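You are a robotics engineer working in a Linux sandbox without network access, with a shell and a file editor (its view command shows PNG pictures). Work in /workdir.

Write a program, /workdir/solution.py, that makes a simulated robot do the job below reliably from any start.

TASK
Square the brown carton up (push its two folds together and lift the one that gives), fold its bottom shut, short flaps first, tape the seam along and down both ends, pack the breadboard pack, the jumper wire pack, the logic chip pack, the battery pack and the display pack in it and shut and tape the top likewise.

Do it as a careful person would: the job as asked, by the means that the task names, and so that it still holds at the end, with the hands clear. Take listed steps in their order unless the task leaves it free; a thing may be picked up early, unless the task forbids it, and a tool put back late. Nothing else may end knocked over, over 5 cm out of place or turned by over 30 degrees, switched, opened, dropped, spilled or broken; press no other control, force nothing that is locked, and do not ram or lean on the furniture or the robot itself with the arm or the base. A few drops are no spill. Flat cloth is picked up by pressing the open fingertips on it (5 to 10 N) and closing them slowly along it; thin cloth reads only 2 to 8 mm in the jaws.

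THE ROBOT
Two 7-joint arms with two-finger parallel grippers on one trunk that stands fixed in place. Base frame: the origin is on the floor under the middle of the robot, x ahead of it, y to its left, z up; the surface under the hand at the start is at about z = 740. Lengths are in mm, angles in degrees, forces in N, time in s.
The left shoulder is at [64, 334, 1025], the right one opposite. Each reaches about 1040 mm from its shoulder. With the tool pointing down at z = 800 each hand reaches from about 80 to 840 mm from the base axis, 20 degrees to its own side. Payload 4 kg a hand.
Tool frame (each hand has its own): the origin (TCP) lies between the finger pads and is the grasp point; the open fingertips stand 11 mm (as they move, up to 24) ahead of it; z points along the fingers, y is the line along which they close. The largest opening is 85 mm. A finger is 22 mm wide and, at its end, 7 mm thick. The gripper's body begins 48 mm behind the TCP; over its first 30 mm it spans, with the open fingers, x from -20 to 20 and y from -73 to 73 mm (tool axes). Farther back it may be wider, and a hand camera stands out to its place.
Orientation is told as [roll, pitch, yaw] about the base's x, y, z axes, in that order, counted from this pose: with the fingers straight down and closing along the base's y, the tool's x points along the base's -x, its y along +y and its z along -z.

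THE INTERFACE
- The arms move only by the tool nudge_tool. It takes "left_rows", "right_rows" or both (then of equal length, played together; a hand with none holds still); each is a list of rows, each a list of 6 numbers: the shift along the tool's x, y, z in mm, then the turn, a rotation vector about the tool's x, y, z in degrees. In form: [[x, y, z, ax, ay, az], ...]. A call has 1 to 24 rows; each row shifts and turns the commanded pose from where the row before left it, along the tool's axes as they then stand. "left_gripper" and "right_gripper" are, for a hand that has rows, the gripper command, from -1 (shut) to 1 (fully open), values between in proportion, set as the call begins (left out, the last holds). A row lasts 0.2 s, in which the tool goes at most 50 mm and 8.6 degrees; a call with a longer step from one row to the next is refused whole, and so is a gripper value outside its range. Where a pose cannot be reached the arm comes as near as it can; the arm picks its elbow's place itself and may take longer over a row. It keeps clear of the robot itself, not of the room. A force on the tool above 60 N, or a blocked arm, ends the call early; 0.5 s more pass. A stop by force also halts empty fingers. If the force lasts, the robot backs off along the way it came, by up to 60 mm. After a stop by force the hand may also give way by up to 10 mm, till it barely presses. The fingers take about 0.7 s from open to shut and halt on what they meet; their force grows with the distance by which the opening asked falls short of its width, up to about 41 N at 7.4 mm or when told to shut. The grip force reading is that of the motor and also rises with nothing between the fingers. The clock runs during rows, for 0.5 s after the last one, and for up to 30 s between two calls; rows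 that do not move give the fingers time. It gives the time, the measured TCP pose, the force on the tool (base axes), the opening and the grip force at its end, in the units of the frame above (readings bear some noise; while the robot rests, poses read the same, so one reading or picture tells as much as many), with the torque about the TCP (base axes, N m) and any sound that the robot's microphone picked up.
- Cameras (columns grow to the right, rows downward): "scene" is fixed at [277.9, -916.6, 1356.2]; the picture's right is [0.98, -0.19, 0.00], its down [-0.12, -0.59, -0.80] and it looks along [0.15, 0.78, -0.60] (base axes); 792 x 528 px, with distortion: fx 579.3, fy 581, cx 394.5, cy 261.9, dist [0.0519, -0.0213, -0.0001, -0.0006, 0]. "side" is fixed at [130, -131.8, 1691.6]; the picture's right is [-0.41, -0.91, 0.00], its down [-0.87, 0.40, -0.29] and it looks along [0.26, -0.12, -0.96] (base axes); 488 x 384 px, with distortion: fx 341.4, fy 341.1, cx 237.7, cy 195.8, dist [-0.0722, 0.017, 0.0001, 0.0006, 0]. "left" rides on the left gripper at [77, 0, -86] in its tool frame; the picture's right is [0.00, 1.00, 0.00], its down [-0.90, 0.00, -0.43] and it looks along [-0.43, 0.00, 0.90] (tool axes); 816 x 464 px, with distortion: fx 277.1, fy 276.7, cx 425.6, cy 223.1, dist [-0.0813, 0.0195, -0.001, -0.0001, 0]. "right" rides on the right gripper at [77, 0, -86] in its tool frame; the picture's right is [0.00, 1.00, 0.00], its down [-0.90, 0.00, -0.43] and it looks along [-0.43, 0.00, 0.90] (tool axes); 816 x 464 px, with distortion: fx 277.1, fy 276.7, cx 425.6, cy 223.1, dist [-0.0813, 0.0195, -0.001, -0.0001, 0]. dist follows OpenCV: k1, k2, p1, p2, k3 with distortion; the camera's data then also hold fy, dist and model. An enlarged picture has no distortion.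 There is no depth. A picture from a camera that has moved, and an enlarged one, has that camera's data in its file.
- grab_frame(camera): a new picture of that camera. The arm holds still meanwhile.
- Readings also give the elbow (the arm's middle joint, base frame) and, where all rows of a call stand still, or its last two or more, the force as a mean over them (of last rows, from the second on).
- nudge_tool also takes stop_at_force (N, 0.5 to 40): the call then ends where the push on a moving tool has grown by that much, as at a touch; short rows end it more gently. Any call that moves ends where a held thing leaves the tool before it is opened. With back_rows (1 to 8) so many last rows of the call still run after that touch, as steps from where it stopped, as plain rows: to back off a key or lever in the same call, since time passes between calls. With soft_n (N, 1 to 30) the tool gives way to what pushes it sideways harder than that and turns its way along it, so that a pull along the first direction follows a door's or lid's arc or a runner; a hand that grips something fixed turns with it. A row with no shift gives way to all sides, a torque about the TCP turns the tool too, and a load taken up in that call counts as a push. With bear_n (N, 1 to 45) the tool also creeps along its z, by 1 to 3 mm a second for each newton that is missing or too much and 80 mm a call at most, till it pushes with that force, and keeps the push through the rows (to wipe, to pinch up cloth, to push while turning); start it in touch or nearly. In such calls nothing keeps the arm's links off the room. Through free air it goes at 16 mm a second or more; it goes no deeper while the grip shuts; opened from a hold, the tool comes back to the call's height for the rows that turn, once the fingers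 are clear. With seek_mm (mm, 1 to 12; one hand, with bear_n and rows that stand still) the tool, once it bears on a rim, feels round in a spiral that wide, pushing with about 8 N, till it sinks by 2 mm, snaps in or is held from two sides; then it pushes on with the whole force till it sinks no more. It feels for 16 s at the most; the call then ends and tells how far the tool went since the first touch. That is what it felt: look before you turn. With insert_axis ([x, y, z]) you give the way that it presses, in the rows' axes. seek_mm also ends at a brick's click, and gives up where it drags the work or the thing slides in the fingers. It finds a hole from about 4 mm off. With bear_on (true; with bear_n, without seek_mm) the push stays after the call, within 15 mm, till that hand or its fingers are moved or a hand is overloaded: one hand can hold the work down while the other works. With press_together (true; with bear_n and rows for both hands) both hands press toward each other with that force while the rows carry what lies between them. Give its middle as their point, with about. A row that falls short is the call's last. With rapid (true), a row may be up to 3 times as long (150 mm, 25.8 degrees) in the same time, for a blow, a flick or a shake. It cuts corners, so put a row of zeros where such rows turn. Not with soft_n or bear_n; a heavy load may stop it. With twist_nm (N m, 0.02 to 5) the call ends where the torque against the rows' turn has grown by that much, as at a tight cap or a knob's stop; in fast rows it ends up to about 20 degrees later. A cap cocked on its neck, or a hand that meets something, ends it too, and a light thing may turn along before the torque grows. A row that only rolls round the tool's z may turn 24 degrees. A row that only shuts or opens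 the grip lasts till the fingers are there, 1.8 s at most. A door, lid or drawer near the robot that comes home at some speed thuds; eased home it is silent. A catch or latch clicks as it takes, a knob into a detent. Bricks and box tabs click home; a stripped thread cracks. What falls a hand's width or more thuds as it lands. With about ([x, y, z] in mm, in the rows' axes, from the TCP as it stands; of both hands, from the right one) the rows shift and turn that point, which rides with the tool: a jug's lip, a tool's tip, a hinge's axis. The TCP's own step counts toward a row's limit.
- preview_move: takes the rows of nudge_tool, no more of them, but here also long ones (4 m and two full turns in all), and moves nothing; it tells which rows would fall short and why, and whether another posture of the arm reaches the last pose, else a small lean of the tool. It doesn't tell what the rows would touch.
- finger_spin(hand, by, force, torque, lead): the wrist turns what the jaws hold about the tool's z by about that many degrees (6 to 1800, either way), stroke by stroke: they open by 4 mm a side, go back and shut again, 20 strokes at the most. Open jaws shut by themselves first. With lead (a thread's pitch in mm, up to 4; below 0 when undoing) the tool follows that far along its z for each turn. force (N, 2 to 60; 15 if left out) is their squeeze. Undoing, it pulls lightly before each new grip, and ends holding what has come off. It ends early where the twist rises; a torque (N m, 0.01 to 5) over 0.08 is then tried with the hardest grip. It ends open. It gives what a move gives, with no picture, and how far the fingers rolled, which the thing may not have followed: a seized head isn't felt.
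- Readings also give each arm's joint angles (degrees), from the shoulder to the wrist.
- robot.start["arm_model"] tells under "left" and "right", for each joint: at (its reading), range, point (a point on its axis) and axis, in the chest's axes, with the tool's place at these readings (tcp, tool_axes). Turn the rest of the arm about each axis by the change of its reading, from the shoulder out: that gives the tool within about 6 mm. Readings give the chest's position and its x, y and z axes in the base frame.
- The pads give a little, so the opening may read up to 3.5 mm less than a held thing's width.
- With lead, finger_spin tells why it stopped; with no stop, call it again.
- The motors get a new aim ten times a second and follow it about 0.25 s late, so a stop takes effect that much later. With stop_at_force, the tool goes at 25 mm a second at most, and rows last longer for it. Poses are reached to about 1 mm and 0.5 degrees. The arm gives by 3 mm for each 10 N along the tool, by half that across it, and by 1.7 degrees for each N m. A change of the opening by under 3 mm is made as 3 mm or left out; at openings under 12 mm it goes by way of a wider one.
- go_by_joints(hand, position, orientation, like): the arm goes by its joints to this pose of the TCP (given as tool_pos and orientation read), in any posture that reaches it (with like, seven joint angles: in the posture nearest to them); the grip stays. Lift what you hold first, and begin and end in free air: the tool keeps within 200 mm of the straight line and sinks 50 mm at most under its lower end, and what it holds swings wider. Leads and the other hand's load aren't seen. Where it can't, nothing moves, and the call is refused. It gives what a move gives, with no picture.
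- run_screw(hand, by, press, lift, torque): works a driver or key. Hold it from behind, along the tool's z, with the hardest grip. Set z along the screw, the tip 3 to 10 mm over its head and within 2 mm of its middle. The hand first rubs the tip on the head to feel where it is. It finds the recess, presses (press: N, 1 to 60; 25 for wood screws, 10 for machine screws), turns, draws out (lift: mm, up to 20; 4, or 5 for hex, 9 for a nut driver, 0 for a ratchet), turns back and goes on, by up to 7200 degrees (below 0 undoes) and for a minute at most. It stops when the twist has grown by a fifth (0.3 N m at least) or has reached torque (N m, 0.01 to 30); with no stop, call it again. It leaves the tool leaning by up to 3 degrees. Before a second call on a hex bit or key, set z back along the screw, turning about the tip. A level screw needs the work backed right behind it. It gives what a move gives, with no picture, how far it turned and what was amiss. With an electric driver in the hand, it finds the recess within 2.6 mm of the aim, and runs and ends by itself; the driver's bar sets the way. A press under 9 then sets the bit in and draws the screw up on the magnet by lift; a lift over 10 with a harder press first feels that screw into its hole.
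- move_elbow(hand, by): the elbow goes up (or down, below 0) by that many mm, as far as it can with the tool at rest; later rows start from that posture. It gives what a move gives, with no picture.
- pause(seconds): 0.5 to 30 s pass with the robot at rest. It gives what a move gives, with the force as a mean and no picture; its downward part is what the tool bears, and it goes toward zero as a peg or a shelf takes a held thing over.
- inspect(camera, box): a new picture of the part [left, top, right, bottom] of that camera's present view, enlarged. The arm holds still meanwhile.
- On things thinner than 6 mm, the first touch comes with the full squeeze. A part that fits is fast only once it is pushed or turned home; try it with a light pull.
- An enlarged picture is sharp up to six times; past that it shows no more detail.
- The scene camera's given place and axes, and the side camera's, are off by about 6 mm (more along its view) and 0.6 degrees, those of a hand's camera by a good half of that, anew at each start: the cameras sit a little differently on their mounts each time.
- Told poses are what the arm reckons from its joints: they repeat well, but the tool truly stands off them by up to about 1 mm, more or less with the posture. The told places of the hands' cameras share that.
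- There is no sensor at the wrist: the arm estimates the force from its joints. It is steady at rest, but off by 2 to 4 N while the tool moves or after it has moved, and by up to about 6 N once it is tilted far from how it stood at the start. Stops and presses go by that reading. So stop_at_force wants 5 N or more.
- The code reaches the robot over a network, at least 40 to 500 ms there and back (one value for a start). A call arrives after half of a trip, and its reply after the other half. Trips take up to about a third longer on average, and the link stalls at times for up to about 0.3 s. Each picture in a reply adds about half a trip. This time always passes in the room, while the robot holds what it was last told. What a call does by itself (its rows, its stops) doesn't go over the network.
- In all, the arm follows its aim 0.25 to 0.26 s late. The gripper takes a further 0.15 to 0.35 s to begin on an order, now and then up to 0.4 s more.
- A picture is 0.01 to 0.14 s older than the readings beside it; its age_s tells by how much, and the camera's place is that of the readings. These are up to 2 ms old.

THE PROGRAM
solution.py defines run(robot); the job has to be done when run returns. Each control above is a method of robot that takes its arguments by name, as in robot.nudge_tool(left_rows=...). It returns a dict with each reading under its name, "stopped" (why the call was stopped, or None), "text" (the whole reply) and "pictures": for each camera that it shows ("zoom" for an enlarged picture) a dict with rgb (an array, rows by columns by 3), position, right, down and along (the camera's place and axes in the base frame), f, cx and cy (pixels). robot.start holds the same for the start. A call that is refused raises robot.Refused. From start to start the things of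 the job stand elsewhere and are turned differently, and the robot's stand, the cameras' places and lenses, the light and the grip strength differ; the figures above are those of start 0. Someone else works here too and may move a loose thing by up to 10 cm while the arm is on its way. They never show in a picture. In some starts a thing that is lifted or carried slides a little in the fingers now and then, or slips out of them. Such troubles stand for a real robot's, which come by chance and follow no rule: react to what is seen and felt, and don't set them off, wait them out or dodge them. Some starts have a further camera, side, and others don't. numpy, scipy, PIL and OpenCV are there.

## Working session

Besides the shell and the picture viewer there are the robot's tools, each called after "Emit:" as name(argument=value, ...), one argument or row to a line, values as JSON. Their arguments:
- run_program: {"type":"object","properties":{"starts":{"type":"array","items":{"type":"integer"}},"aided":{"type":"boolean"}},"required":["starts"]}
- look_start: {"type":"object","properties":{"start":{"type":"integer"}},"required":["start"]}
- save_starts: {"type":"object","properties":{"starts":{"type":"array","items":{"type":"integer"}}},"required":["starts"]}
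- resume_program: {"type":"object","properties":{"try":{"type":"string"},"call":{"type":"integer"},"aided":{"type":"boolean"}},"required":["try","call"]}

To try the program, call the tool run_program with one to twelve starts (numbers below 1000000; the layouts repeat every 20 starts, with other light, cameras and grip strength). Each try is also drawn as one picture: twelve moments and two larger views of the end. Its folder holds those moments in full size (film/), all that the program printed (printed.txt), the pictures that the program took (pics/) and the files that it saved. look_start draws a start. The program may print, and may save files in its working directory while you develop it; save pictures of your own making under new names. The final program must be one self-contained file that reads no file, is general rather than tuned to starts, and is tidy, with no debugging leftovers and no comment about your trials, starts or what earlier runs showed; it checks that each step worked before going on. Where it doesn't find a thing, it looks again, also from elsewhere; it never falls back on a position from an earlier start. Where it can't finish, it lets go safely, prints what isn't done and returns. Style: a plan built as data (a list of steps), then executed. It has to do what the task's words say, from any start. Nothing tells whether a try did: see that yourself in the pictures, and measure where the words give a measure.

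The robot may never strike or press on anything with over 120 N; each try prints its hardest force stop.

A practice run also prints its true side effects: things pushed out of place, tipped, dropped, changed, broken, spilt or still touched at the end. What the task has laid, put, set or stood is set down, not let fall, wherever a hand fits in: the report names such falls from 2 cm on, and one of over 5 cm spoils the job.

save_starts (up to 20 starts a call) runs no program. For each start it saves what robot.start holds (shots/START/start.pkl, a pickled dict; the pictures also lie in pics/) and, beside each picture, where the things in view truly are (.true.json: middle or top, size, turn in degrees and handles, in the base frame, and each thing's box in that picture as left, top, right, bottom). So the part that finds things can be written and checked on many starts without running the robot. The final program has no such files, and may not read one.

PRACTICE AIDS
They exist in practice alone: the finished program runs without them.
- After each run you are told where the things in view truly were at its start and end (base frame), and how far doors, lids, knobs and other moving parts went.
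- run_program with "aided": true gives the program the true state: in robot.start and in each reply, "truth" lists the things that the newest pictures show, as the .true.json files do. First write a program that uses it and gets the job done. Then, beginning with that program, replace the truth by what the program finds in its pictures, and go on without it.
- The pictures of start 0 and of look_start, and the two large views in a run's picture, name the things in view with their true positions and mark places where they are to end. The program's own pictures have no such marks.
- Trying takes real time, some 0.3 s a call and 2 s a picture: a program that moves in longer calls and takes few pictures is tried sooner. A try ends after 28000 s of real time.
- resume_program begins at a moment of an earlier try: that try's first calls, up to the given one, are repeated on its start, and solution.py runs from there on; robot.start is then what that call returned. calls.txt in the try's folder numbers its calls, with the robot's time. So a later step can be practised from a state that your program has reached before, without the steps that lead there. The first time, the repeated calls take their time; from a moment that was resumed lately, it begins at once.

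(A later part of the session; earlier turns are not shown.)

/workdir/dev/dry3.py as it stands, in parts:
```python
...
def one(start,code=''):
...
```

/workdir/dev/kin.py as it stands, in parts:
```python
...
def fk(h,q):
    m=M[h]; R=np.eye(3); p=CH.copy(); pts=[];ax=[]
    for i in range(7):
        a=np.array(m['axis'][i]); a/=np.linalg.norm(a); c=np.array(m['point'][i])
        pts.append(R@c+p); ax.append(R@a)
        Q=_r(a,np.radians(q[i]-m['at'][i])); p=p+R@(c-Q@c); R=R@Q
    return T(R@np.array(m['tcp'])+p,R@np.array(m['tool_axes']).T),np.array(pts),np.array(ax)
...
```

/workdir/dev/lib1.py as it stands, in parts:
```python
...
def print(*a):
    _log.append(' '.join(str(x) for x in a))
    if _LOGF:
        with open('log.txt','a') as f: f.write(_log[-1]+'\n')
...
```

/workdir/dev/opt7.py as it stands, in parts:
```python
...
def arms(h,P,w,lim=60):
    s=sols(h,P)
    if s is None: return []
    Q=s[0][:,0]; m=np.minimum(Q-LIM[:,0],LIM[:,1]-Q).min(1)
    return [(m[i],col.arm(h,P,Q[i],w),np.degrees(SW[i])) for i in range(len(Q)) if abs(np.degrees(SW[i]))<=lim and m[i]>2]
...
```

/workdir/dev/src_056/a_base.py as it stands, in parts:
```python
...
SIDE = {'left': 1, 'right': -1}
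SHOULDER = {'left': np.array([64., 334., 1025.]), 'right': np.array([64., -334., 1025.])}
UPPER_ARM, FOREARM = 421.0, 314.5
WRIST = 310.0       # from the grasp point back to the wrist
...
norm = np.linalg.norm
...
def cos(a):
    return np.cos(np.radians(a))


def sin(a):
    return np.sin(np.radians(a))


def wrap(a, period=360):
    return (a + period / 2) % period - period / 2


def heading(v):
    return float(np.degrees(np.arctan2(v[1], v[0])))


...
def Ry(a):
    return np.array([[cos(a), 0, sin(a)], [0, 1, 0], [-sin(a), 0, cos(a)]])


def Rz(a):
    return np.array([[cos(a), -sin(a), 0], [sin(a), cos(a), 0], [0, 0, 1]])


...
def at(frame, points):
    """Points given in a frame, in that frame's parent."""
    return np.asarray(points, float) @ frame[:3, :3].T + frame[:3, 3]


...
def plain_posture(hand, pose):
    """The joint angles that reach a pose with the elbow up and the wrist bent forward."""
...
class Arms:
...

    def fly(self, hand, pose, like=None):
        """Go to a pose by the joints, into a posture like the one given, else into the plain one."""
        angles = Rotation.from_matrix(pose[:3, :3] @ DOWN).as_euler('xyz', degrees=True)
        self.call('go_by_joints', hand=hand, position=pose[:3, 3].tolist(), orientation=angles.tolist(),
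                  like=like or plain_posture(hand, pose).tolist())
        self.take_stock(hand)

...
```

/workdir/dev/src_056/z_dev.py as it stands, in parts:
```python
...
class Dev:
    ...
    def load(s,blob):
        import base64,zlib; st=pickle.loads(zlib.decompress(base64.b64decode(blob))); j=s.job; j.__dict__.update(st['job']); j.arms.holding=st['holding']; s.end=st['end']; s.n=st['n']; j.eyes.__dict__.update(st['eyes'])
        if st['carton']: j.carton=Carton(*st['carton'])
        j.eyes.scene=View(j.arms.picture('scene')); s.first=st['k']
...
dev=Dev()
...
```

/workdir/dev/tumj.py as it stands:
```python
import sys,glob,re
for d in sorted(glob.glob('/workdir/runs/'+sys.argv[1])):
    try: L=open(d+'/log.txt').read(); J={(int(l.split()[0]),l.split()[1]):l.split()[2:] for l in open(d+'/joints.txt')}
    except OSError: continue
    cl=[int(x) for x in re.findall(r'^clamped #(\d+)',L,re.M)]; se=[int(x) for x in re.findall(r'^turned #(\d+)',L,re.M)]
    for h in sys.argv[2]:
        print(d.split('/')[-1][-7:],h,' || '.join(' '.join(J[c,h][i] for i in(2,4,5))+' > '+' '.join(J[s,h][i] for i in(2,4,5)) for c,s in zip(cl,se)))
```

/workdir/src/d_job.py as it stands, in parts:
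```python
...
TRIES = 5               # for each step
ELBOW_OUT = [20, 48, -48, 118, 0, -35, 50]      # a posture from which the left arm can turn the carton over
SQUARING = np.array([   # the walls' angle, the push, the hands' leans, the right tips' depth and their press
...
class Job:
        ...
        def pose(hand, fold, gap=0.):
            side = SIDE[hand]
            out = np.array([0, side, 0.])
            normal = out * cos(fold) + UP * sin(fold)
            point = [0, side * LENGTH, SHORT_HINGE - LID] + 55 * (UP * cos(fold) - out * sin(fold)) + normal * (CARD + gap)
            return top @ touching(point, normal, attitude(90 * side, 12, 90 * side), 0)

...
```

```bash
cd /workdir; grep -B6 -A4 leant runs/056_start105/log.txt | cut -c1-170; sed -n 46,58p runs/056_start105/calls.txt | tr '\n' ';'; ls runs/056_start105/film | tr '\n' ' '; python3 dev/tumj.py '056*' l | cut -c1-170; sed -n '/turning the carton$/,/def fold_short/p' src/d_job.py
```

```text
released #41 t94 |l d(0.0,-0.1,0.0) F(-0,-0,0) w44 |r d(0.1,-0.5,-0.3) F(-1,1,-3) w44 | 
  carton #44 0 of 0.90/0.97 0.17/0.79 0.67/0.97 0.14/0.76 at (476.6,-271.1) yaw 21.9 moved (-7.0,14.6) skew 1.6 flaps [ 0. -1.  0.  0.]
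== 2 stand it bottom up (after call 45, t101)
  J#46 left [ 10  22 -48 124 -27 -19  61]
  J#48 left [ 20  58 -40 130 -10 -58  61]
clamped #50 t116 |l d(-1.3,5.6,-1.4) F(-8,12,4) w41 |r d(3.0,-9.9,-0.9) F(4,-11,-1) w41 | 
  TXT#52 the left wrist leant on something, up to 4 N
turned #52 t122 |l d(3.7,7.2,-1.0) F(0,15,3) w41 |r d(-1.0,-7.8,-0.9) F(-3,-14,1) w41 | 
set #54 t125 |l d(0.1,0.5,0.3) F(-2,-1,2) w40 |r d(0.1,-1.2,-0.6) F(-2,2,-0) w40 | 
  carton #60 0 of 0.85/0.91 0.35/0.54 at (417.3,-234.3) yaw -9.8 moved (1.3,0.7) skew -1.5 flaps [-0. -0. -0.  0.]
== 3 fold the short bottom flaps (after call 61, t137)
46 107.7 s go_by_joints;47 113.2 s nudge_tool;48 114.8 s nudge_tool;49 115.0 s grab_frame;50 116.5 s nudge_tool;51 117.6 s nudge_tool;52 121.9 s nudge_tool;53 123.1 s nudge_tool;54 124.6 s nudge_tool;55 126.6 s nudge_tool;56 130.6 s nudge_tool;57 132.0 s nudge_tool;58 135.7 s go_by_joints;00_0s.png 01_70s.png 02_115s.png 03_206s.png 04_283s.png 05_403s.png 06_449s.png 07_543s.png 08_593s.png 09_679s.png 10_737s.png 11_799s.png tart100 l -37 18 -29 > -71 -3 70 || -73 -45 -94 > -124 -125 -77 || -53 9 -20 > -60 -18 55
tart101 l -51 17 -14 > -62 -12 79 || -4 -32 -50 > -94 23 72 || -58 7 -13 > -55 -22 62
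tart102 l -57 -4 -24 > -47 -27 81 || -9 -37 -52 > -91 20 71 || -57 10 -13 > -58 -19 61
tart103 l -28 13 -50 > -80 8 71 || -161 -40 -39 > -158 97 -108 || -58 1 -21 > -53 -26 57
tart104 l -30 12 -36 > -74 0 70
tart105 l -39 -13 -53 > -61 -13 77 || -8 -37 -51 > -90 20 70 || -57 11 -14 > -58 -18 62
tart106 l -57 11 -12 > -54 -20 79 || -8 -36 -51 > -90 20 70 || -57 5 -18 > -56 -22 62
tart107 l 
tart108 l -60 -7 -25 > -43 -31 77 || -160 -38 -39 > -158 97 -108 || -51 16 -24 > -64 -11 54
tart109 l -42 16 -23 > -66 -8 78 || 1 -31 -48 > -94 24 72 || -58 9 -11 > -56 -20 63
    # ------------------------------------------------------------ turning the carton

    def stand_carton(self, upright, *how):
        """Turn the carton a quarter over, so that its flaps are on top (upright) or at the side."""
        for attempt in range(2):
            self.look_at_carton()
            if (self.carton.frame[2, 2] > 0.9) == upright:
                return
            if attempt == 0:
                self.tumble(*how)
        raise Trouble('the carton has not turned over')

    def tumble(self, walls, yaw, inward=0., aside=0., turn=90.):
        """Clamp two opposite walls between the hands, turn the carton and set it on the work place.

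        walls: 0 for the long ones, 1 for the ends; inward: how far from the middle toward the open end
        the hands take hold; aside: how far to the right of the work place.
        """
        arms, carton = self.arms, self.carton
        axis = carton.frame[:3, walls] * np.sign(carton.frame[1, walls])
        start, start_yaw = carton.frame[:3, 3], heading(axis) - 90
        turned = Rz(-start_yaw) @ carton.frame[:3, :3]

        def carrier(share, clear=0.):
            axes = Rz(start_yaw + share * (yaw - start_yaw)) @ Ry(turn * share)
            place = start[:2] + share * (self.place - [0, aside] - start[:2])
            return T(np.r_[place, carton.rest_height(axes @ turned) + clear], axes)

        def clamp(hand, gap):
            out = np.array([0, SIDE[hand], 0])
            axes = Ry(-18 if hand == 'left' else -33) @ attitude(-90 * SIDE[hand], 55, 90 * SIDE[hand])
            return touching(out * ((WIDTH, LENGTH)[walls] + CARD + gap) - inward * turned[:, 2], out, axes, 40)

        def both(stages, **options):
            arms.move(**{h: [frame @ clamp(h, gap) for frame, gap in stages] for h in HANDS}, **options)

        after = carton.moved_to(carrier(1) @ T(rotation=turned))
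        above = carton.highest() - start[2] + 20
        arms.fly('left', carrier(0, above + 100) @ clamp('left', 35), ELBOW_OUT)
        both([(carrier(0, above), 35), (carrier(0), 25)], lw=40, rw=40)
        self.check_unmoved()
        both([(carrier(0), 4), (carrier(0), -9)], step=12)
        dev.note('clamped')  #dev
        self.rivals = [after]
        both([(carrier(0, 20), -9)], step=15)
        both([(carrier(share, 20), -9) for share in np.linspace(0, 1, 10)[1:]], step=25, turn=6)
        dev.note('turned')  #dev
        self.carton, self.rivals = after, [carton]
        both([(carrier(1, 5), -9), (carrier(1), -9)], step=8)
        both([(carrier(1), 3), (carrier(1, 20), 22)], step=12)
        dev.note('set')  #dev
        both([(carrier(1, after.highest() - after.frame[2, 3] + 20), 35)])

    def turn_carton(self, wanted=None):
        """Slide the carton by one long flap to the work place, and turn it to the yaw wanted, or for taping."""
        arms, wanted = self.arms, wanted or taping_yaw(self.place)
        top, goal = self.look_at_carton(), T(np.r_[self.place, self.carton.top()[2, 3]], Rz(wanted))
        for attempt in range(3):
            if self.is_placed(wanted):
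                return
            carton = self.carton
            pinch = T([WIDTH - 55 * sin(carton.flaps[1]), WIDTH * sin(carton.skew), 55 - CARD], attitude(90))
            arms.move(left=T([0, 100, 0]) @ arms.aimed['left'], right=raised(top @ pinch, 70), rw=50)
            self.check_unmoved()
            if arms.move(right=top @ pinch, step=25):
                raise Trouble('the fingers did not get round the flap')
            arms.move(rw=0, wait=4)
            dev.note('pinched')  #dev
            way = [between(top, goal, share) @ raised(pinch, 2) for share in np.linspace(0, 1, 6)]
            arms.move(right=way + [goal @ pinch], step=15, turn=5)
            arms.move(rw=40, wait=3)
            arms.move(right=raised(goal @ pinch, 80))
            self.carton = carton._replace(frame=goal @ T([0, 0, -LID]))
            top = self.look_at_carton()
        if not self.is_placed(wanted):
            raise Trouble('the carton does not stay at the work place')

    def is_placed(self, yaw, slack=1.):
        frame = self.carton.frame
        return norm(frame[:2, 3] - self.place) < 15 * slack and abs(wrap(heading(frame[:3, 0]) - yaw)) < 4 * slack

    # ------------------------------------------------------------ flaps

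    def fold_short_flaps(self, bend):
```

```bash
cd /workdir && grep -c leant runs/05[01]_start*/log.txt runs/049*/log.txt | grep -v ":0"; for s in 100 103 101; do n=$(grep "== 7" runs/056_start$s/log.txt | sed 's/.*after call \([0-9]*\).*/\1/'); echo $s $n; awk -v n=$n '$2=="l" && $1>=n && $1<n+22' runs/056_start$s/joints.txt | uniq -f2 | tr '\n' ';'; echo; done; awk '$2=="l" && $1>=46 && $1<57' runs/056_start105/joints.txt | tr '\n' ';'; echo;  python3 dev/tumj.py '051*' l | cut -c1-170; ./py -c "
import pickle
L=pickle.load(open('dev/layouts.pkl','rb'))
print([(k,L[k]['L']['carton leaflet']['centre'][:2],L[k]['L']['carton leaflet']['yaw']) for k in sorted(L) if 'carton leaflet' in L[k]['L']]); print(L[5]['L']['carton leaflet'])"; cat src/e_run.py | head -30; grep -n "stand_carton" src/d_job.py
```

```text
runs/051_start30/log.txt:3
runs/051_start5/log.txt:1
runs/049_start5/log.txt:2
runs/049_start7/log.txt:2
100 161
162 l 22 38 -30 73 9 50 23;163 l 42 29 -26 76 12 53 2;166 l 27 58 -98 122 -67 -98 94;167 l 32 63 -84 128 -58 -96 82;168 l 35 73 -73 129 -45 -99 77;170 l 34 73 -73 124 -45 -94 81;171 l 33 71 -75 123 -48 -93 82;172 l 5 118 -124 66 -125 -77 176;173 l 7 121 -130 66 -119 -80 176;174 l 4 120 -130 70 -120 -81 172;175 l 3 112 -133 73 -124 -81 162;177 l 5 99 -136 69 -129 -82 154;178 l 57 26 -2 69 -4 60 13;179 l 57 26 -2 68 -4 61 12;182 l -17 37 -78 109 4 13 60;
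103 142
143 l 15 34 -34 83 8 46 26;144 l 36 25 -30 83 12 50 3;147 l -41 -32 -100 124 -10 0 -7;148 l -55 -39 -117 130 -12 -17 -12;149 l -88 -41 -163 132 -41 -44 18;151 l -88 -42 -161 128 -40 -39 19;152 l -86 -39 -157 128 -41 -35 21;153 l -148 -71 -158 71 97 -108 -109;154 l -149 -74 -159 70 97 -107 -108;155 l -149 -72 -158 72 98 -108 -107;156 l -150 -71 -157 73 98 -109 -106;157 l -150 -59 -156 76 100 -113 -114;159 l -150 -49 -156 73 98 -116 -127;160 l 53 22 -4 75 -5 59 15;161 l 54 22 -4 75 -5 59 15;
101 139
140 l 18 39 -30 71 7 52 29;141 l 36 28 -27 79 9 52 8;144 l 76 11 5 128 -65 -26 66;145 l 70 24 -2 135 -41 -40 39;146 l 68 41 -5 135 -32 -55 28;148 l 67 41 -4 130 -32 -50 30;149 l 68 38 -3 130 -34 -47 32;150 l -3 103 -94 61 23 72 15;151 l -3 104 -93 60 23 73 17;152 l -6 103 -94 63 23 73 15;153 l -8 94 -97 66 19 74 7;155 l -6 84 -102 62 14 77 -1;156 l 51 25 -2 70 -7 62 19;157 l 51 24 -2 71 -7 61 19;160 l -24 39 -79 107 -3 19 73;
46 l 10 22 -48 124 -27 -19 61;47 l 15 38 -46 130 -20 -40 60;48 l 20 58 -40 130 -10 -58 61;50 l 22 58 -39 125 -13 -53 62;51 l 22 55 -41 125 -16 -51 63;52 l -2 87 -61 59 -13 77 37;53 l -1 89 -60 58 -13 77 38;54 l -4 86 -60 61 -13 78 37;55 l -7 75 -63 63 -18 81 30;56 l -7 75 -63 63 -18 81 30;
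start12 l -50 29 -11 > -66 -7 78 || 33 -12 -40 > -8 117 -91 || -74 -47 -21 > -26 -53 75
start13 l -38 17 -31 > -71 -2 78 || 32 -13 -39 > -8 117 -91 || -71 -50 -16 > -25 -54 74
start16 l -36 8 -44 > -69 -4 71 || 9 131 44 > -49 151 -68 || -78 -42 -32 > -25 -56 71
start17 l -35 1 -57 > -71 -2 70 || 8 131 45 > -50 153 -68 || -77 -42 -30 > -26 -55 70
start18 l -34 16 -43 > -76 3 71 || 8 132 45 > -49 151 -68 || -78 -47 -28 > -24 -57 71
start23 l -39 6 -46 > -68 -6 70 || 5 132 47 > -50 152 -68 || -78 -46 -29 > -26 -56 70
start24 l -28 10 -36 > -75 1 70 || 26 -24 -37 > -100 32 67 || -66 -27 -20 > -35 -49 65
start27 l -31 7 -40 > -72 -2 70 || 24 -28 -37 > -100 31 67 || -66 -25 -23 > -36 -48 64
start30 l -38 3 -52 > -68 -6 70 || 6 142 48 > -49 152 -68 || -78 -42 -31 > -26 -55 70
_start5 l -24 -6 -51 > -77 4 77 || 30 -17 -40 > -8 116 -91 || -73 -45 -21 > -26 -53 74
[(3, [700.0, -138.0], -101.0), (5, [719.0, -111.0], -72.0), (8, [711.0, -78.0], -108.0), (10, [683.0, -153.0], -85.0)]
{'name': 'carton leaflet', 'centre': [719.0, -111.0, 873.0], 'size': [420.0, 193.0, 265.0], 'yaw': -72.0, 'tilt': 0, 'foot_top_z': [740.0, 1005.0], 'box': [49, 181, 439, 473]}


def carry_out(job, what, method, *arguments):
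    """Do one step. After a trouble the hands draw back and the step begins anew. Tells whether it got done."""
    for attempt in range(TRIES):
        try:
            method(job, *arguments)
            return True
        except (Trouble, ValueError, IndexError, cv2.error) as trouble:
            print('Could not %s: %s.' % (what, trouble))
            dev.trouble(trouble)  #dev
            job.retreat()
    return False


def run(robot):
    job, steps = Job(robot), plan()
    dev.begin(job)  #dev
    for number, step in enumerate(steps):
        if not dev.step(number, step[0]): continue  #dev
        if not carry_out(job, *step):
            job.let_go()
            print('Not done: %s.' % '; '.join(rest[0] for rest in steps[number:]))
            return
    dev.log('DONE t%.0f calls %d pics %d' % (job.arms.now['t'], dev.n, dev.pics))  #dev
    print('The carton is packed, and taped at the bottom and at the top.')
299:    def stand_carton(self, upright, *how):
780:            ('stand it bottom up', Job.stand_carton, True, 1, -10),
782:            ('turn the carton on its end', Job.stand_carton, False, 0, -7),
783:            ('turn the carton on its bottom', Job.stand_carton, True, 0, -2, 18, 35),
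```

```bash
cd /workdir && cat dev/dry3.py | cut -c1-200
```

```text
"""dry3.py layouts [code]: the whole job on an ideal robot with ideal eyes; prints the least margins per place in the code"""
import os; os.environ['OMP_NUM_THREADS']=os.environ['OPENBLAS_NUM_THREADS']='1'
from dry import *
import traceback,linecache
SRC=''.join(open('/workdir/src/%s.py'%n).read() for n in('a_base','b_model','c_view','c_eyes','c_real','d_job','e_run','z_dev')); LINES=SRC.split('\n')
LAY=pickle.load(open('/workdir/dev/layouts.pkl','rb'))
def boxgap(S,P,size):
    q=abs((S[:,:3]-P[:3,3])@P[:3,:3])-np.array(size)/2; d=np.linalg.norm(np.maximum(q,0),axis=1)+np.minimum(q.max(1),0)-S[:,3]; return d.min(),int(d.argmin())
def one(start,code=''):
    os.makedirs('/tmp/dry%d'%start,exist_ok=True); os.chdir('/tmp/dry%d'%start); open('log.txt','w')
    G={'__name__':'sol','print':lambda *a:None}; exec(SRC,G); L=LAY[start]['L']; ed=LAY[start]['edges']; W={}; dev=G['dev']
    def tp(n,off=90): return T(L[n]['centre'],Rz(L[n]['yaw']+off))
    world=dict(gun=tp('red tape gun',0)); tray=tp('black goods tray'); F=tp('brown carton'); F[2,3]=740
    class Eyes:
        def __init__(s,arms): s.arms=arms; s.looked=None
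        def survey(s): return ed[0],ed[1],tray,G['lying_carton'](F,-87),world['gun']
        def carton(s,hand,g): s.arms.pause(.5); s.looked=s.arms.now['t']; return g[0]
        def just_looked(s): return s.looked==s.arms.now['t']
        def carton_has_moved(s,c): return False
        def tape(s,*a): return True
        def gun(s,near): world['gun']=near; return near
        def grip(s,g):
            l=np.linalg.norm(G['lean_and_facing'](g)[0]); return G['gun_grip'](G.get('SLID',36) if l>25 else l)
        def pack(s,n,near,reach,tray=None): return tp(n)
        def pack_in_hand(s,n,h): return h
    G['Eyes']=Eyes; exec(code,G)
    oldmove=G['Arms'].move
    def move(s,*a,**k): rb.free=k.get('step',45)>=45; return oldmove(s,*a,**k)
    G['Arms'].move=move
    def tag():
        fs=[f for f in traceback.extract_stack() if f.filename=='<string>' and f.name not in('call','move','move_one','both','roll','run','carry_out','go','fly','expect','check_turned','<listcomp>')]
        return '%s:%d'%(fs[-1].name,fs[-1].lineno)+('/%d'%dev.k if fs[-1].name in('tumble','look_at_carton') else '')
    def warn(kind,m,lim,info=''):
        if m<lim:
            k=(tag(),kind)
            if k not in W or m<W[k][0]: W[k]=(m,info)
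    NH=len(col.hand(50)); fing=np.array([i%14<6 and i<28 for i in range(NH+14)])
    class Dry_(Dry):
        def nudge_tool(s,**a):
            job=dev.job; lastw=dict(s.w)
            for h in HANDS:
                if h+'_gripper' in a: s.w[h]=42.5*(a[h+'_gripper']+1)
                if s.w[h]<1 and s.P[h][2,3]<800 and lastw[h]>30: s.w[h]=22 if h=='right' else lastw[h]-14
            for k in range(len(a.get('left_rows',a.get('right_rows')))):
                moved=False
                for h in HANDS:
                    r=a.get(h+'_rows',[0]*99)[k]
                    if np.any(np.abs(r)>1e-6):
                        assert np.linalg.norm(r[:3])<=50 and np.linalg.norm(r[3:])<=8.6
                        s.P[h]=s.P[h]@T(r[:3],Rot.from_rotvec(r[3:],degrees=True).as_matrix()); warn(h[0]+'-joint',s.track(h),2,s.q[h].round().astype(int).tolist()); moved=True
                        warn(h[0]+'-jump',-s.jump,-40,s.q[h].round().astype(int).tolist())
                s.t+=.2
                if not moved: continue
                A={h:col.arm(h,s.P[h],s.q[h],s.w[h]) for h in HANDS}; B=dict(A)
                if job.arms.holding['right']: B['right']=np.vstack([A['right'],col.put(col.gun(),s.P['right']@inv(job.grip))])
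                g=col.gap(B['left'],B['right']); warn('hands',g[0],8,[g[1].round().tolist()]+[s.q[h].round().astype(int).tolist() for h in HANDS])
                t=tag()
                if job.arms.holding['right']: warn('gun-own',col.gap(B['right'][len(A['right']):],np.vstack([A['right'][-7:],col.limb(np.array([64,-334,740.]),np.array([64,-334,1025.]),46)]))[0],45)
                for h in HANDS:
                    S=B[h]; body=A[h][~fing]
                    warn(h[0]+'-table',(body[:,2]-body[:,3]).min()-740,6)
                    d=(np.cos(np.radians(36))*(ed[0]+340-S[:,0])+np.sin(np.radians(36))*(S[:,2]-740)-S[:,3])+999*((S[:,1]<-400)|(S[:,2]-S[:,3]>1005)); warn(h[0]+'-leaflet',d.min(),0,int(d.argmin()))
                    if 'pack' not in t:
                        warn(h[0]+'-tray',*boxgap(S,tray,(290,180,12))[:1],4)
                    for n,p in G['PACKS'].items():
                        if n not in job.packed and not('pack' in t and n==[m for m in G['PACKS'] if m not in job.packed][0]): g=boxgap(S,tp(n),p.size); warn(h[0]+'-pack',g[0],4,g[1])
                    if not job.arms.holding['right'] and 'gun' not in t:
                        g=col.gap(S,col.put(col.gun(),world['gun'])); warn(h[0]+'-gun',g[0],10,g[1].round().tolist())
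                    if s.free and job.carton is not None and dev.k>1:
                        c=job.carton.corners(); u=np.linspace(0,1,9)[:,None,None,None]; v=np.linspace(0,1,4)[:,None,None]
                        P=(c[:,0]+u*(c[:,1]-c[:,0])+v*(c[:,3]-c[:,0])).reshape(-1,3); g=col.gap(S,np.c_[P,0*P[:,0]]); warn(h[0]+'-carton',g[0],4)
            s.t+=.8; r=s.rep(); r['text']+='\nheard: rip'; return r
    Dry_.__name__='Dry'; rb=Dry_(start); rb.G=G
    try: G['run'](rb)
    except SystemExit: pass
    log=open('log.txt').read()
    return start,W,rb.t,log[log.find('TROUBLE'):] if 'TROUBLE' in log else '',dev.job.place
if __name__=='__main__':
    from multiprocessing import Pool
    starts=range(20) if sys.argv[1]=='all' else [int(x) for x in sys.argv[1].split(',')]
    R=Pool(2).starmap(one,[(s,sys.argv[2] if len(sys.argv)>2 else '') for s in starts]); K={}
    for s,W,t,tr,pl in R:
        if tr: print(s,tr)
        for k,v in W.items(): K.setdefault(k,[]).append((v[0],s,v[1]))
    print('times',[int(r[2]) for r in R])
    for k,v in sorted(K.items(),key=lambda kv:int(kv[0][0].split(':')[1].split('/')[0])):
        v.sort(key=lambda x:x[0]); print(*k,'|',LINES[int(k[0].split(':')[1].split('/')[0])-1].strip()[:38],'|','n=%d'%len(v),' '.join('%d:%.0f'%(s,m) for m,s,i in v[:5]),v[0][2])
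```

```bash
cd /workdir && grep -n "def plain_posture" -B1 -A22 src/a_base.py; sed -n '/def fold_short_flaps/,/^    def fold_long/p' src/d_job.py | head -24; cat dev/kin2.py | head -60; grep -n "def track" -A22 dev/dry.py
```

```text
131-
132:def plain_posture(hand, pose):
133-    """The joint angles that reach a pose with the elbow up and the wrist bent forward."""
134-    reach = at(pose, [0, 0, -WRIST]) - SHOULDER[hand]
135-    bend = np.degrees(np.arccos(np.clip((reach @ reach - UPPER_ARM ** 2 - FOREARM ** 2) / (2 * UPPER_ARM * FOREARM), -1, 1)))
136-    pitch = heading([reach[2], norm(reach[:2])]) - heading([UPPER_ARM + FOREARM * cos(bend), FOREARM * sin(bend)])
137-    wrist = (Rz(heading(reach)) @ Ry(pitch + bend)).T @ pose[:3, :3] @ Rz(180)
138-    swivel, tilt, roll = Rotation.from_matrix(wrist).as_euler('ZYZ', degrees=True)
139-    side = SIDE[hand]
140-    return np.array([-side * heading(reach), pitch, 0, bend, side * swivel, tilt, side * roll])
141-
142-
143-# ---------------------------------------------------------------- the arms
144-
145-class Arms:
146-    """Moves the hands through lists of poses and keeps the newest readings."""
147-
148-    def __init__(self, robot):
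149-        self.robot = robot
150-        self.now = robot.start
151-        self.aimed = {}                         # the commanded poses
152-        self.facing = {}                        # their facing, counted on past a full turn
153-        self.bearing = {}                       # poses with which a hand keeps pressing
154-        self.holding = {h: 0 for h in HANDS}    # the width of what a hand holds
    def fold_short_flaps(self, bend):
        """Both hands push the short flaps in past level at once, and hold them till they have set."""
        arms = self.arms
        self.look_at_carton()
        if self.carton.flaps[2] >= 45:
            return
        self.turn_carton(ACROSS)
        top = self.carton.top()

        def pose(hand, fold, gap=0.):
            side = SIDE[hand]
            out = np.array([0, side, 0.])
            normal = out * cos(fold) + UP * sin(fold)
            point = [0, side * LENGTH, SHORT_HINGE - LID] + 55 * (UP * cos(fold) - out * sin(fold)) + normal * (CARD + gap)
            return top @ touching(point, normal, attitude(90 * side, 12, 90 * side), 0)

        def both(folds, gap=0., lift=0., **options):
            arms.move(**{h: [raised(pose(h, f, gap), lift) for f in folds] for h in HANDS}, **options)

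        both([0], 18, 70, lw=0, rw=0)
        self.check_unmoved()
        both([0], 18)
        both(np.linspace(0, bend, 10), step=12)
        dev.note('bent')  #dev
import numpy as np
from lib1 import *
from builtins import print
import kin
L1,L2,L3=421.,314.5,309.5
SH={'left':np.array([60,330,1025.]),'right':np.array([60,-330,1025.])}
SG={'left':np.array([-1,1,1,1,1,1,1]),'right':np.array([1,1,-1,1,-1,1,-1])}
LIM=kin.LIM
def chain(h,q):
    q=np.array(q)*SG[h]; return Rz(q[0])@Ry(q[1])@Rz(q[2])@Ry(q[3])@Rz(q[4])@Ry(q[5])@Rz(q[6])
RT={h:chain(h,kin.M[h]['at']).T@np.array(kin.M[h]['tool_axes']).T for h in SH}
RT={h:np.round(RT[h]) for h in RT}
SW=np.radians(np.arange(-120,121,5.))
def wrap(a): return (a+180)%360-180
def sols(h,P,SW=SW):
    """array [swivel, flip(2), 7], elbow positions; None if out of reach"""
    W=P[:3,3]-L3*P[:3,2]; d=W-SH[h]; D=np.linalg.norm(d)
    c4=(D*D-L1*L1-L2*L2)/(2*L1*L2)
    if abs(c4)>1: return None
    q4=np.degrees(np.arccos(c4)); n=d/D; up=np.array([0,0,1.])-n*n[2]; up/=np.linalg.norm(up); sd=np.cross(n,up)
    a=(L1*L1-L2*L2+D*D)/(2*D); r=np.sqrt(L1*L1-a*a)
    E=a*n+r*(np.cos(SW)[:,None]*up+np.sin(SW)[:,None]*sd); u=E/L1; f=(d-E)/L2
    y=np.cross(u,f); y/=np.linalg.norm(y,axis=1,keepdims=True)
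    q1=np.arctan2(u[:,1],u[:,0]); q2=np.arccos(u[:,2]); y2=np.stack([-np.sin(q1),np.cos(q1),0*q1],1)
    q3=np.arctan2(np.sum(np.cross(y2,y)*u,1),np.sum(y2*y,1))
    R4=np.stack([np.cross(y,f),y,f],2); Mx=np.transpose(R4,(0,2,1))@(P[:3,:3]@RT[h].T)
    q6=np.arccos(np.clip(Mx[:,2,2],-1,1)); q5=np.arctan2(Mx[:,1,2],Mx[:,0,2]); q7=np.arctan2(Mx[:,2,1],-Mx[:,2,0])
    Q=np.degrees(np.stack([q1,q2,q3,0*q1+np.radians(q4),q5,q6,q7],1))
    Q2=Q.copy(); Q2[:,4]+=180; Q2[:,5]*=-1; Q2[:,6]+=180
    return wrap(np.stack([Q,Q2],1)*SG[h]),E+SH[h],W
def margin(h,P,flip=None,roll=True):
    s=sols(h,P)
    if s is None: return -99,None
    Q,E,W=s; m=np.minimum(Q-LIM[:,0],LIM[:,1]-Q)
    if not roll: m=m[:,:,:6]
    m=m.min(2); m=np.minimum(m,((E[:,2]-860)/5)[:,None])
    if flip is not None: m[:,1-flip]=-99
    i=np.unravel_index(m.argmax(),m.shape); return m[i],Q[i]
if __name__=='__main__':
    print(RT)
    for h in SH: print(margin(h,kin.fk(h,kin.M[h]['at'])[0]))
25:    def track(s,h,far=False):
26-        S=sols(h,s.P[h],np.radians(np.arange(-130,131,1.5)))
27-        if S is None: return -99
28-        Q=S[0].reshape(-1,7); Q=s.q[h]+wrap(Q-s.q[h]); m=np.minimum(Q-LIM[:,0],LIM[:,1]-Q).min(1)
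29-        d=np.linalg.norm(Q-s.q[h],axis=1); i=(d+(0 if far else 1.)*(np.maximum(3-m,0)**2*4)+np.maximum(d-45,0)*20).argmin(); s.jump=d[i]; s.q[h]=Q[i]; return m[i]
30-    def nudge_tool(s,**a):
31-        lo={h:(99,0) for h in HANDS}; near=(99,)
32-        for h in HANDS:
33-            if h+'_gripper' in a: s.w[h]=42.5*(a[h+'_gripper']+1)
34-        n=len(a.get('left_rows',a.get('right_rows')))
35-        for k in range(n):
36-            for h in HANDS:
37-                if h+'_rows' not in a: continue
38-                r=a[h+'_rows'][k]
39-                s.P[h]=s.P[h]@T(r[:3],Rot.from_rotvec(r[3:],degrees=True).as_matrix()); m=s.track(h)
40-                if m<lo[h][0]: lo[h]=m,s.q[h]
41-            A={h:col.arm(h,s.P[h],s.q[h],s.w[h]) for h in HANDS}
42-            if s.held is not None: A['right']=np.vstack([A['right'],col.put(col.gun(),s.P['right']@inv(s.held))])
43-            g=col.gap(A['left'],A['right'])
44-            if g[0]<near[0]: near=g
45-        for h in HANDS:
46-            if lo[h][0]<3: s.warn(h,lo[h][0],np.round(lo[h][1]))
47-        if near[0]<7: s.warn('gap',near[0],np.round(near[1]))
```

```bash
cd /workdir && python3 - <<'E'
p='src/a_base.py'; s=open(p).read()
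old=s[s.index("def plain_posture("):s.index("# ---------------------------------------------------------------- the arms")]
new='''def posture(hand, pose, swing=0.):
    """The joint angles for a pose: elbow up and wrist bent forward, or elbow swung out and forearm least twisted."""
    side, reach = SIDE[hand], at(pose, [0, 0, -WRIST]) - SHOULDER[hand]
    bend = np.degrees(np.arccos(np.clip((reach @ reach - UPPER_ARM ** 2 - FOREARM ** 2) / (2 * UPPER_ARM * FOREARM), -1, 1)))
    pitch = heading([reach[2], norm(reach[:2])]) - heading([UPPER_ARM + FOREARM * cos(bend), FOREARM * sin(bend)])
    upper = Rotation.from_rotvec(-side * swing * reach / norm(reach), degrees=True).as_matrix() @ Rz(heading(reach)) @ Ry(pitch)
    shoulder = Rotation.from_matrix(upper).as_euler('ZYZ', degrees=True) if swing else [heading(reach), pitch, 0]
    wrist = Rotation.from_matrix((upper @ Ry(bend)).T @ pose[:3, :3] @ Rz(180)).as_euler('ZYZ', degrees=True)
    if swing and abs(wrist[0]) > 90:
        wrist = wrap(wrist * [1, -1, 1] + [180, 0, 180])
    return np.r_[shoulder, bend, wrist] * [-side, 1, side, 1, side, 1, side]


'''
s=s.replace(old,new)
s=s.replace('''    def fly(self, hand, pose, like=None):
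        """Go to a pose by the joints, into a posture like the one given, else into the plain one."""''','''    def fly(self, hand, pose, swing=0.):
        """Go to a pose by the joints, with the elbow swung out by this angle."""''')
s=s.replace("like=like or plain_posture(hand, pose).tolist())","like=posture(hand, pose, swing).tolist())")
open(p,'w').write(s)
p='src/d_job.py'; s=open(p).read()
s=s.replace("ELBOW_OUT = [20, 48, -48, 118, 0, -35, 50]      # a posture from which the left arm can turn the carton over","ELBOW_OUT = 40          # the swing from which the left arm can turn the carton over")
open(p,'w').write(s)
E
grep -n "plain_posture" src/*.py; grep -n "def wrap" -A2 src/a_base.py; grep -n "def go_by_joints" -A10 dev/dry.py
cat > dev/swing.py <<'E'
from data import *
import kin
def sw(q,h='left'):
    P=kin.fk(h,q)[0]
    b=min(np.arange(-130,131,1.),key=lambda s:norm(wrap(posture(h,P,s or .01)-q)[:4]) if q[1]>0 else 0)
    return b,posture(h,P,b).round()
for q in ([10,22,-48,124,-27,-19,61],[22,58,-39,125,-13,-53,62],[-2,87,-61,59,-13,77,37],[76,11,5,128,-65,-26,66],[67,41,-4,130,-32,-50,30],[-3,103,-94,61,23,72,15],[27,58,-98,122,-67,-98,94],[34,73,-73,124,-45,-94,81],[5,118,-124,66,-125,-77,176],[92,41,19,128,-40,-39,19],[-17,37,-78,109,4,13,60],[-24,39,-79,107,-3,19,73],[46,46,-34,129,-41,-62,51]): print(q,*sw(np.array(q,float)))
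E
./py dev/swing.py
```

```text
55:def wrap(a, period=360):
56-    return (a + period / 2) % period - period / 2
57-
49:    def go_by_joints(s,hand,position,orientation,like=None):
50-        s.P[hand]=T(position,rpy2R(orientation)); old=s.q[hand]
51-        if like is not None: s.q[hand]=np.array(like)
52-        s.track(hand,True); s.t+=1+np.abs(old-s.q[hand]).max()/30; return s.rep()
53-    def pause(s,seconds): s.t+=seconds; return s.rep()
54-    def grab_frame(s,camera): r=s.rep(); r['pictures']={camera:s.start['pictures'].get(camera)}; return r
55-    def inspect(s,camera,box): r=s.rep(); r['pictures']={'zoom':s.start['pictures'].get(camera)}; return r
56-if __name__=='__main__':
57-    os.makedirs('/tmp/dry',exist_ok=True); os.chdir('/tmp/dry'); open('log.txt','w')
58-    import json,glob
59-    st=int(sys.argv[1]); tr=[t for f in glob.glob('/workdir/shots/%d/pics/*.true.json'%st) for t in json.load(open(f))['things']]
[10, 22, -48, 124, -27, -19, 61] 17.0 [ 11.  20. -48. 125. -28. -19.  60.]
[22, 58, -39, 125, -13, -53, 62] 33.0 [ 22.  57. -40. 126. -15. -54.  63.]
[-2, 87, -61, 59, -13, 77, 37] 62.0 [ -3.  86. -61.  61. -14.  76.  37.]
[76, 11, 5, 128, -65, -26, 66] -1.0 [ 77.  11.   4. 127. -67. -27.  67.]
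[67, 41, -4, 130, -32, -50, 30] 3.0 [ 68.  41.  -5. 130. -34. -50.  31.]
[-3, 103, -94, 61, 23, 72, 15] 99.0 [ -5. 102. -94.  63.  23.  72.  14.]
[27, 58, -98, 122, -67, -98, 94] 70.0 [  26.   56. -100.  123.  -69.  -99.   94.]
[34, 73, -73, 124, -45, -94, 81] 66.0 [ 34.  71. -74. 125. -47. -94.  81.]
[5, 118, -124, 66, -125, -77, 176] 130.0 [   3.  117. -122.   68.   53.   77.   -5.]
[92, 41, 19, 128, -40, -39, 19] -12.0 [ 92.  42.  18. 127. -42. -39.  20.]
[-17, 37, -78, 109, 4, 13, 60] 41.0 [-18.  35. -80. 111.   1.  12.  61.]
[-24, 39, -79, 107, -3, 19, 73] 43.0 [-25.  36. -80. 109.  -8.  18.  75.]
[46, 46, -34, 129, -41, -62, 51] 24.0 [ 46.  45. -35. 129. -43. -62.  51.]
```

```bash
cd /workdir && cat > dev/dry_sw.py <<'E'
from dry3 import *
from multiprocessing import Pool
def f(s,sw):
    code='''
ELBOW_OUT=%s
dev.last=8; OUT=[]
def note(tag,*a):
    if tag in('clamped','turned'): print(dev.k,tag,*np.round(dev.job.arms.now['left_joint angles']).astype(int),file=open('tum.txt','a'))
dev.note=note; open('tum.txt','w')
'''%sw
    code=code.replace("print(","__import__('builtins').print(")
    r=one(s,code); return r,[l.split() for l in open('/tmp/dry%d/tum.txt'%s)]
if __name__=='__main__':
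  for sw in sys.argv[1].split(','):
    R=Pool(2).starmap(f,[(s,sw) for s in (0,1,3,4,5,7,8,10,13,16,18)])
    print('swing',sw)
    for k in ('2','7','8'):
        o=''
        for tag in('clamped','turned'):
            Q=np.array([[int(x) for x in l[2:]] for r,L in R for l in L if l[0]==k and l[1]==tag]); o+=' '+' '.join('%d..%d'%(a,b) for a,b in zip(Q.min(0),Q.max(0)))+' |'
        w={}
        for r,L in R:
            for (t,kind),v in r[1].items():
                if t.startswith('tumble') and t.endswith('/'+k) and 'carton' not in kind: w.setdefault(kind,[]).append(v[0])
        print(' ',k,o,{a:(len(b),round(min(b))) for a,b in w.items()})
E
./py dev/dry_sw.py 10,20,30,40
```

```text
swing 10
  2  26..62 49..58 -19..42 106..132 -128..46 -54..76 15..169 | -7..35 71..103 -98..29 59..69 -87..127 -96..114 -121..71 | {'l-jump': (1, -55)}
  7  56..66 43..43 -19..-19 124..129 -52..-37 -59..-53 42..45 | -6..4 85..98 -85..-60 63..72 -18..13 63..70 18..38 | {}
  8  59..67 50..54 33..45 118..123 -124..-118 65..78 169..169 | 36..42 76..78 17..29 66..74 -98..-93 95..106 69..74 | {'r-jump': (11, -45), 'l-jump': (10, -44), 'r-joint': (8, 0), 'l-joint': (8, 0), 'l-tray': (2, 1), 'l-pack': (1, 3)}
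swing 20
  2  22..62 52..58 -32..42 106..132 -129..32 -51..76 26..169 | -7..35 73..103 -98..29 59..69 -87..26 69..114 10..71 | {'l-jump': (2, -88)}
  7  46..58 46..47 -34..-32 124..129 -54..-41 -66..-60 48..54 | -6..4 85..97 -82..-60 63..72 -18..11 63..70 20..38 | {'l-jump': (5, -43)}
  8  56..67 50..54 33..45 118..123 -124..-118 65..78 169..170 | 35..42 76..77 17..29 66..74 -98..-91 95..106 69..74 | {'r-jump': (11, -45), 'l-jump': (11, -45), 'r-joint': (8, 0), 'l-joint': (8, -3), 'l-tray': (2, 1), 'l-pack': (1, 3)}
swing 30
  2  -9..62 53..82 -74..42 106..132 -128..31 -51..76 28..168 | -6..35 73..96 -85..29 59..69 -87..11 70..114 19..71 | {'l-jump': (2, -99)}
  7  38..49 50..52 -46..-44 124..129 -54..-43 -74..-67 55..62 | -6..7 80..97 -82..-46 63..72 -32..11 63..73 20..47 | {'l-jump': (5, -57)}
  8  -10..-3 70..80 -80..-68 118..123 -45..-32 -31..-17 126..143 | 12..18 77..78 -28..-25 66..74 -58..-54 68..74 61..65 | {'l-jump': (6, -49), 'r-jump': (11, -45), 'r-joint': (8, 0), 'l-tray': (2, 1), 'l-pack': (1, 3)}
swing 40
  2  -12..17 54..84 -77..-29 106..132 -47..36 -54..-24 34..145 | -4..13 72..94 -79..-21 59..69 -50..6 75..89 24..59 | {'l-jump': (3, -58)}
  7  32..43 56..57 -57..-55 124..129 -53..-43 -83..-73 61..68 | 4..10 75..80 -48..-36 63..72 -42..-31 67..76 46..55 | {'l-jump': (5, -53)}
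  8  -10..-3 70..80 -80..-68 118..123 -45..-32 -31..-17 126..143 | 12..18 77..78 -28..-25 66..74 -58..-54 68..74 61..65 | {'l-jump': (6, -49), 'r-jump': (11, -45), 'r-joint': (8, 0), 'l-tray': (2, 1), 'l-pack': (1, 3)}
```

```bash
cd /workdir && sed -i 's/^ELBOW_OUT = 40 /ELBOW_OUT = 35 /' src/d_job.py && ./build && ./py dev/dry3.py all | grep -v "jump\|-carton\|lay_gun.*r-joint" | sed 's/\[\[.*//' | cut -c1-150
```

```text
times [729, 673, 731, 742, 748, 733, 692, 753, 749, 730, 756, 730, 729, 721, 698, 728, 736, 732, 735, 752]
tumble:1257/8 r-joint | both([(carrier(0, above), 35), (carrie | n=15 5:-0 1:-0 9:-0 12:0 13:0 [-68, 25, -18, 123, -48, 71, 175]
tumble:1267/8 l-tray | both([(carrier(1), 3), (carrier(1, 20) | n=2 4:1 7:2 
tumble:1267/8 l-pack | both([(carrier(1), 3), (carrier(1, 20) | n=1 4:3 26
tape_seam:1638 hands | roll((end + 8, -TAB, 1), step=25) | n=3 7:4 0:5 4:6 
tape_seam:1641 hands | roll((far, -TAB, 1), step=5, wait=1) | n=3 7:5 0:6 4:6 
tape_seam:1643 hands | roll((far, -8, 1), step=8) | n=2 7:7 0:8 
tape_seam:1645 hands | roll((end - 8, 4, 1), (end - 11, 10, 0 | n=2 7:7 0:8 
tape_seam:1658 gun-own | roll((-10, 6, -15), (-60, 5, -38), (-1 | n=19 7:17 0:17 4:18 16:22 18:22 
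tape_seam:1660 gun-own | roll((10 - end, 7, -55), (2 - end, 5,  | n=20 7:17 0:17 4:17 16:21 3:21 
tape_seam:1663 gun-own | roll((near, -9, -55), step=4, wait=1) | n=20 7:22 0:22 4:22 16:25 17:25 
tape_seam:1665 gun-own | roll((near, -TAB, -55), step=6) | n=19 7:25 0:25 4:25 16:28 18:28 
tape_seam:1667 gun-own | roll((near - 6, -TAB, -42), (-1 - end, | n=19 7:28 0:29 4:29 16:35 18:35 
tape_seam:1670 gun-own | roll((-end - 35, 30, -25, 12), step=25 | n=11 7:21 4:22 0:23 14:30 16:30 
tape_seam:1671 gun-own | arms.move(left=[anchor(10), anchor(90, | n=11 7:21 4:22 0:23 14:30 16:30 
```

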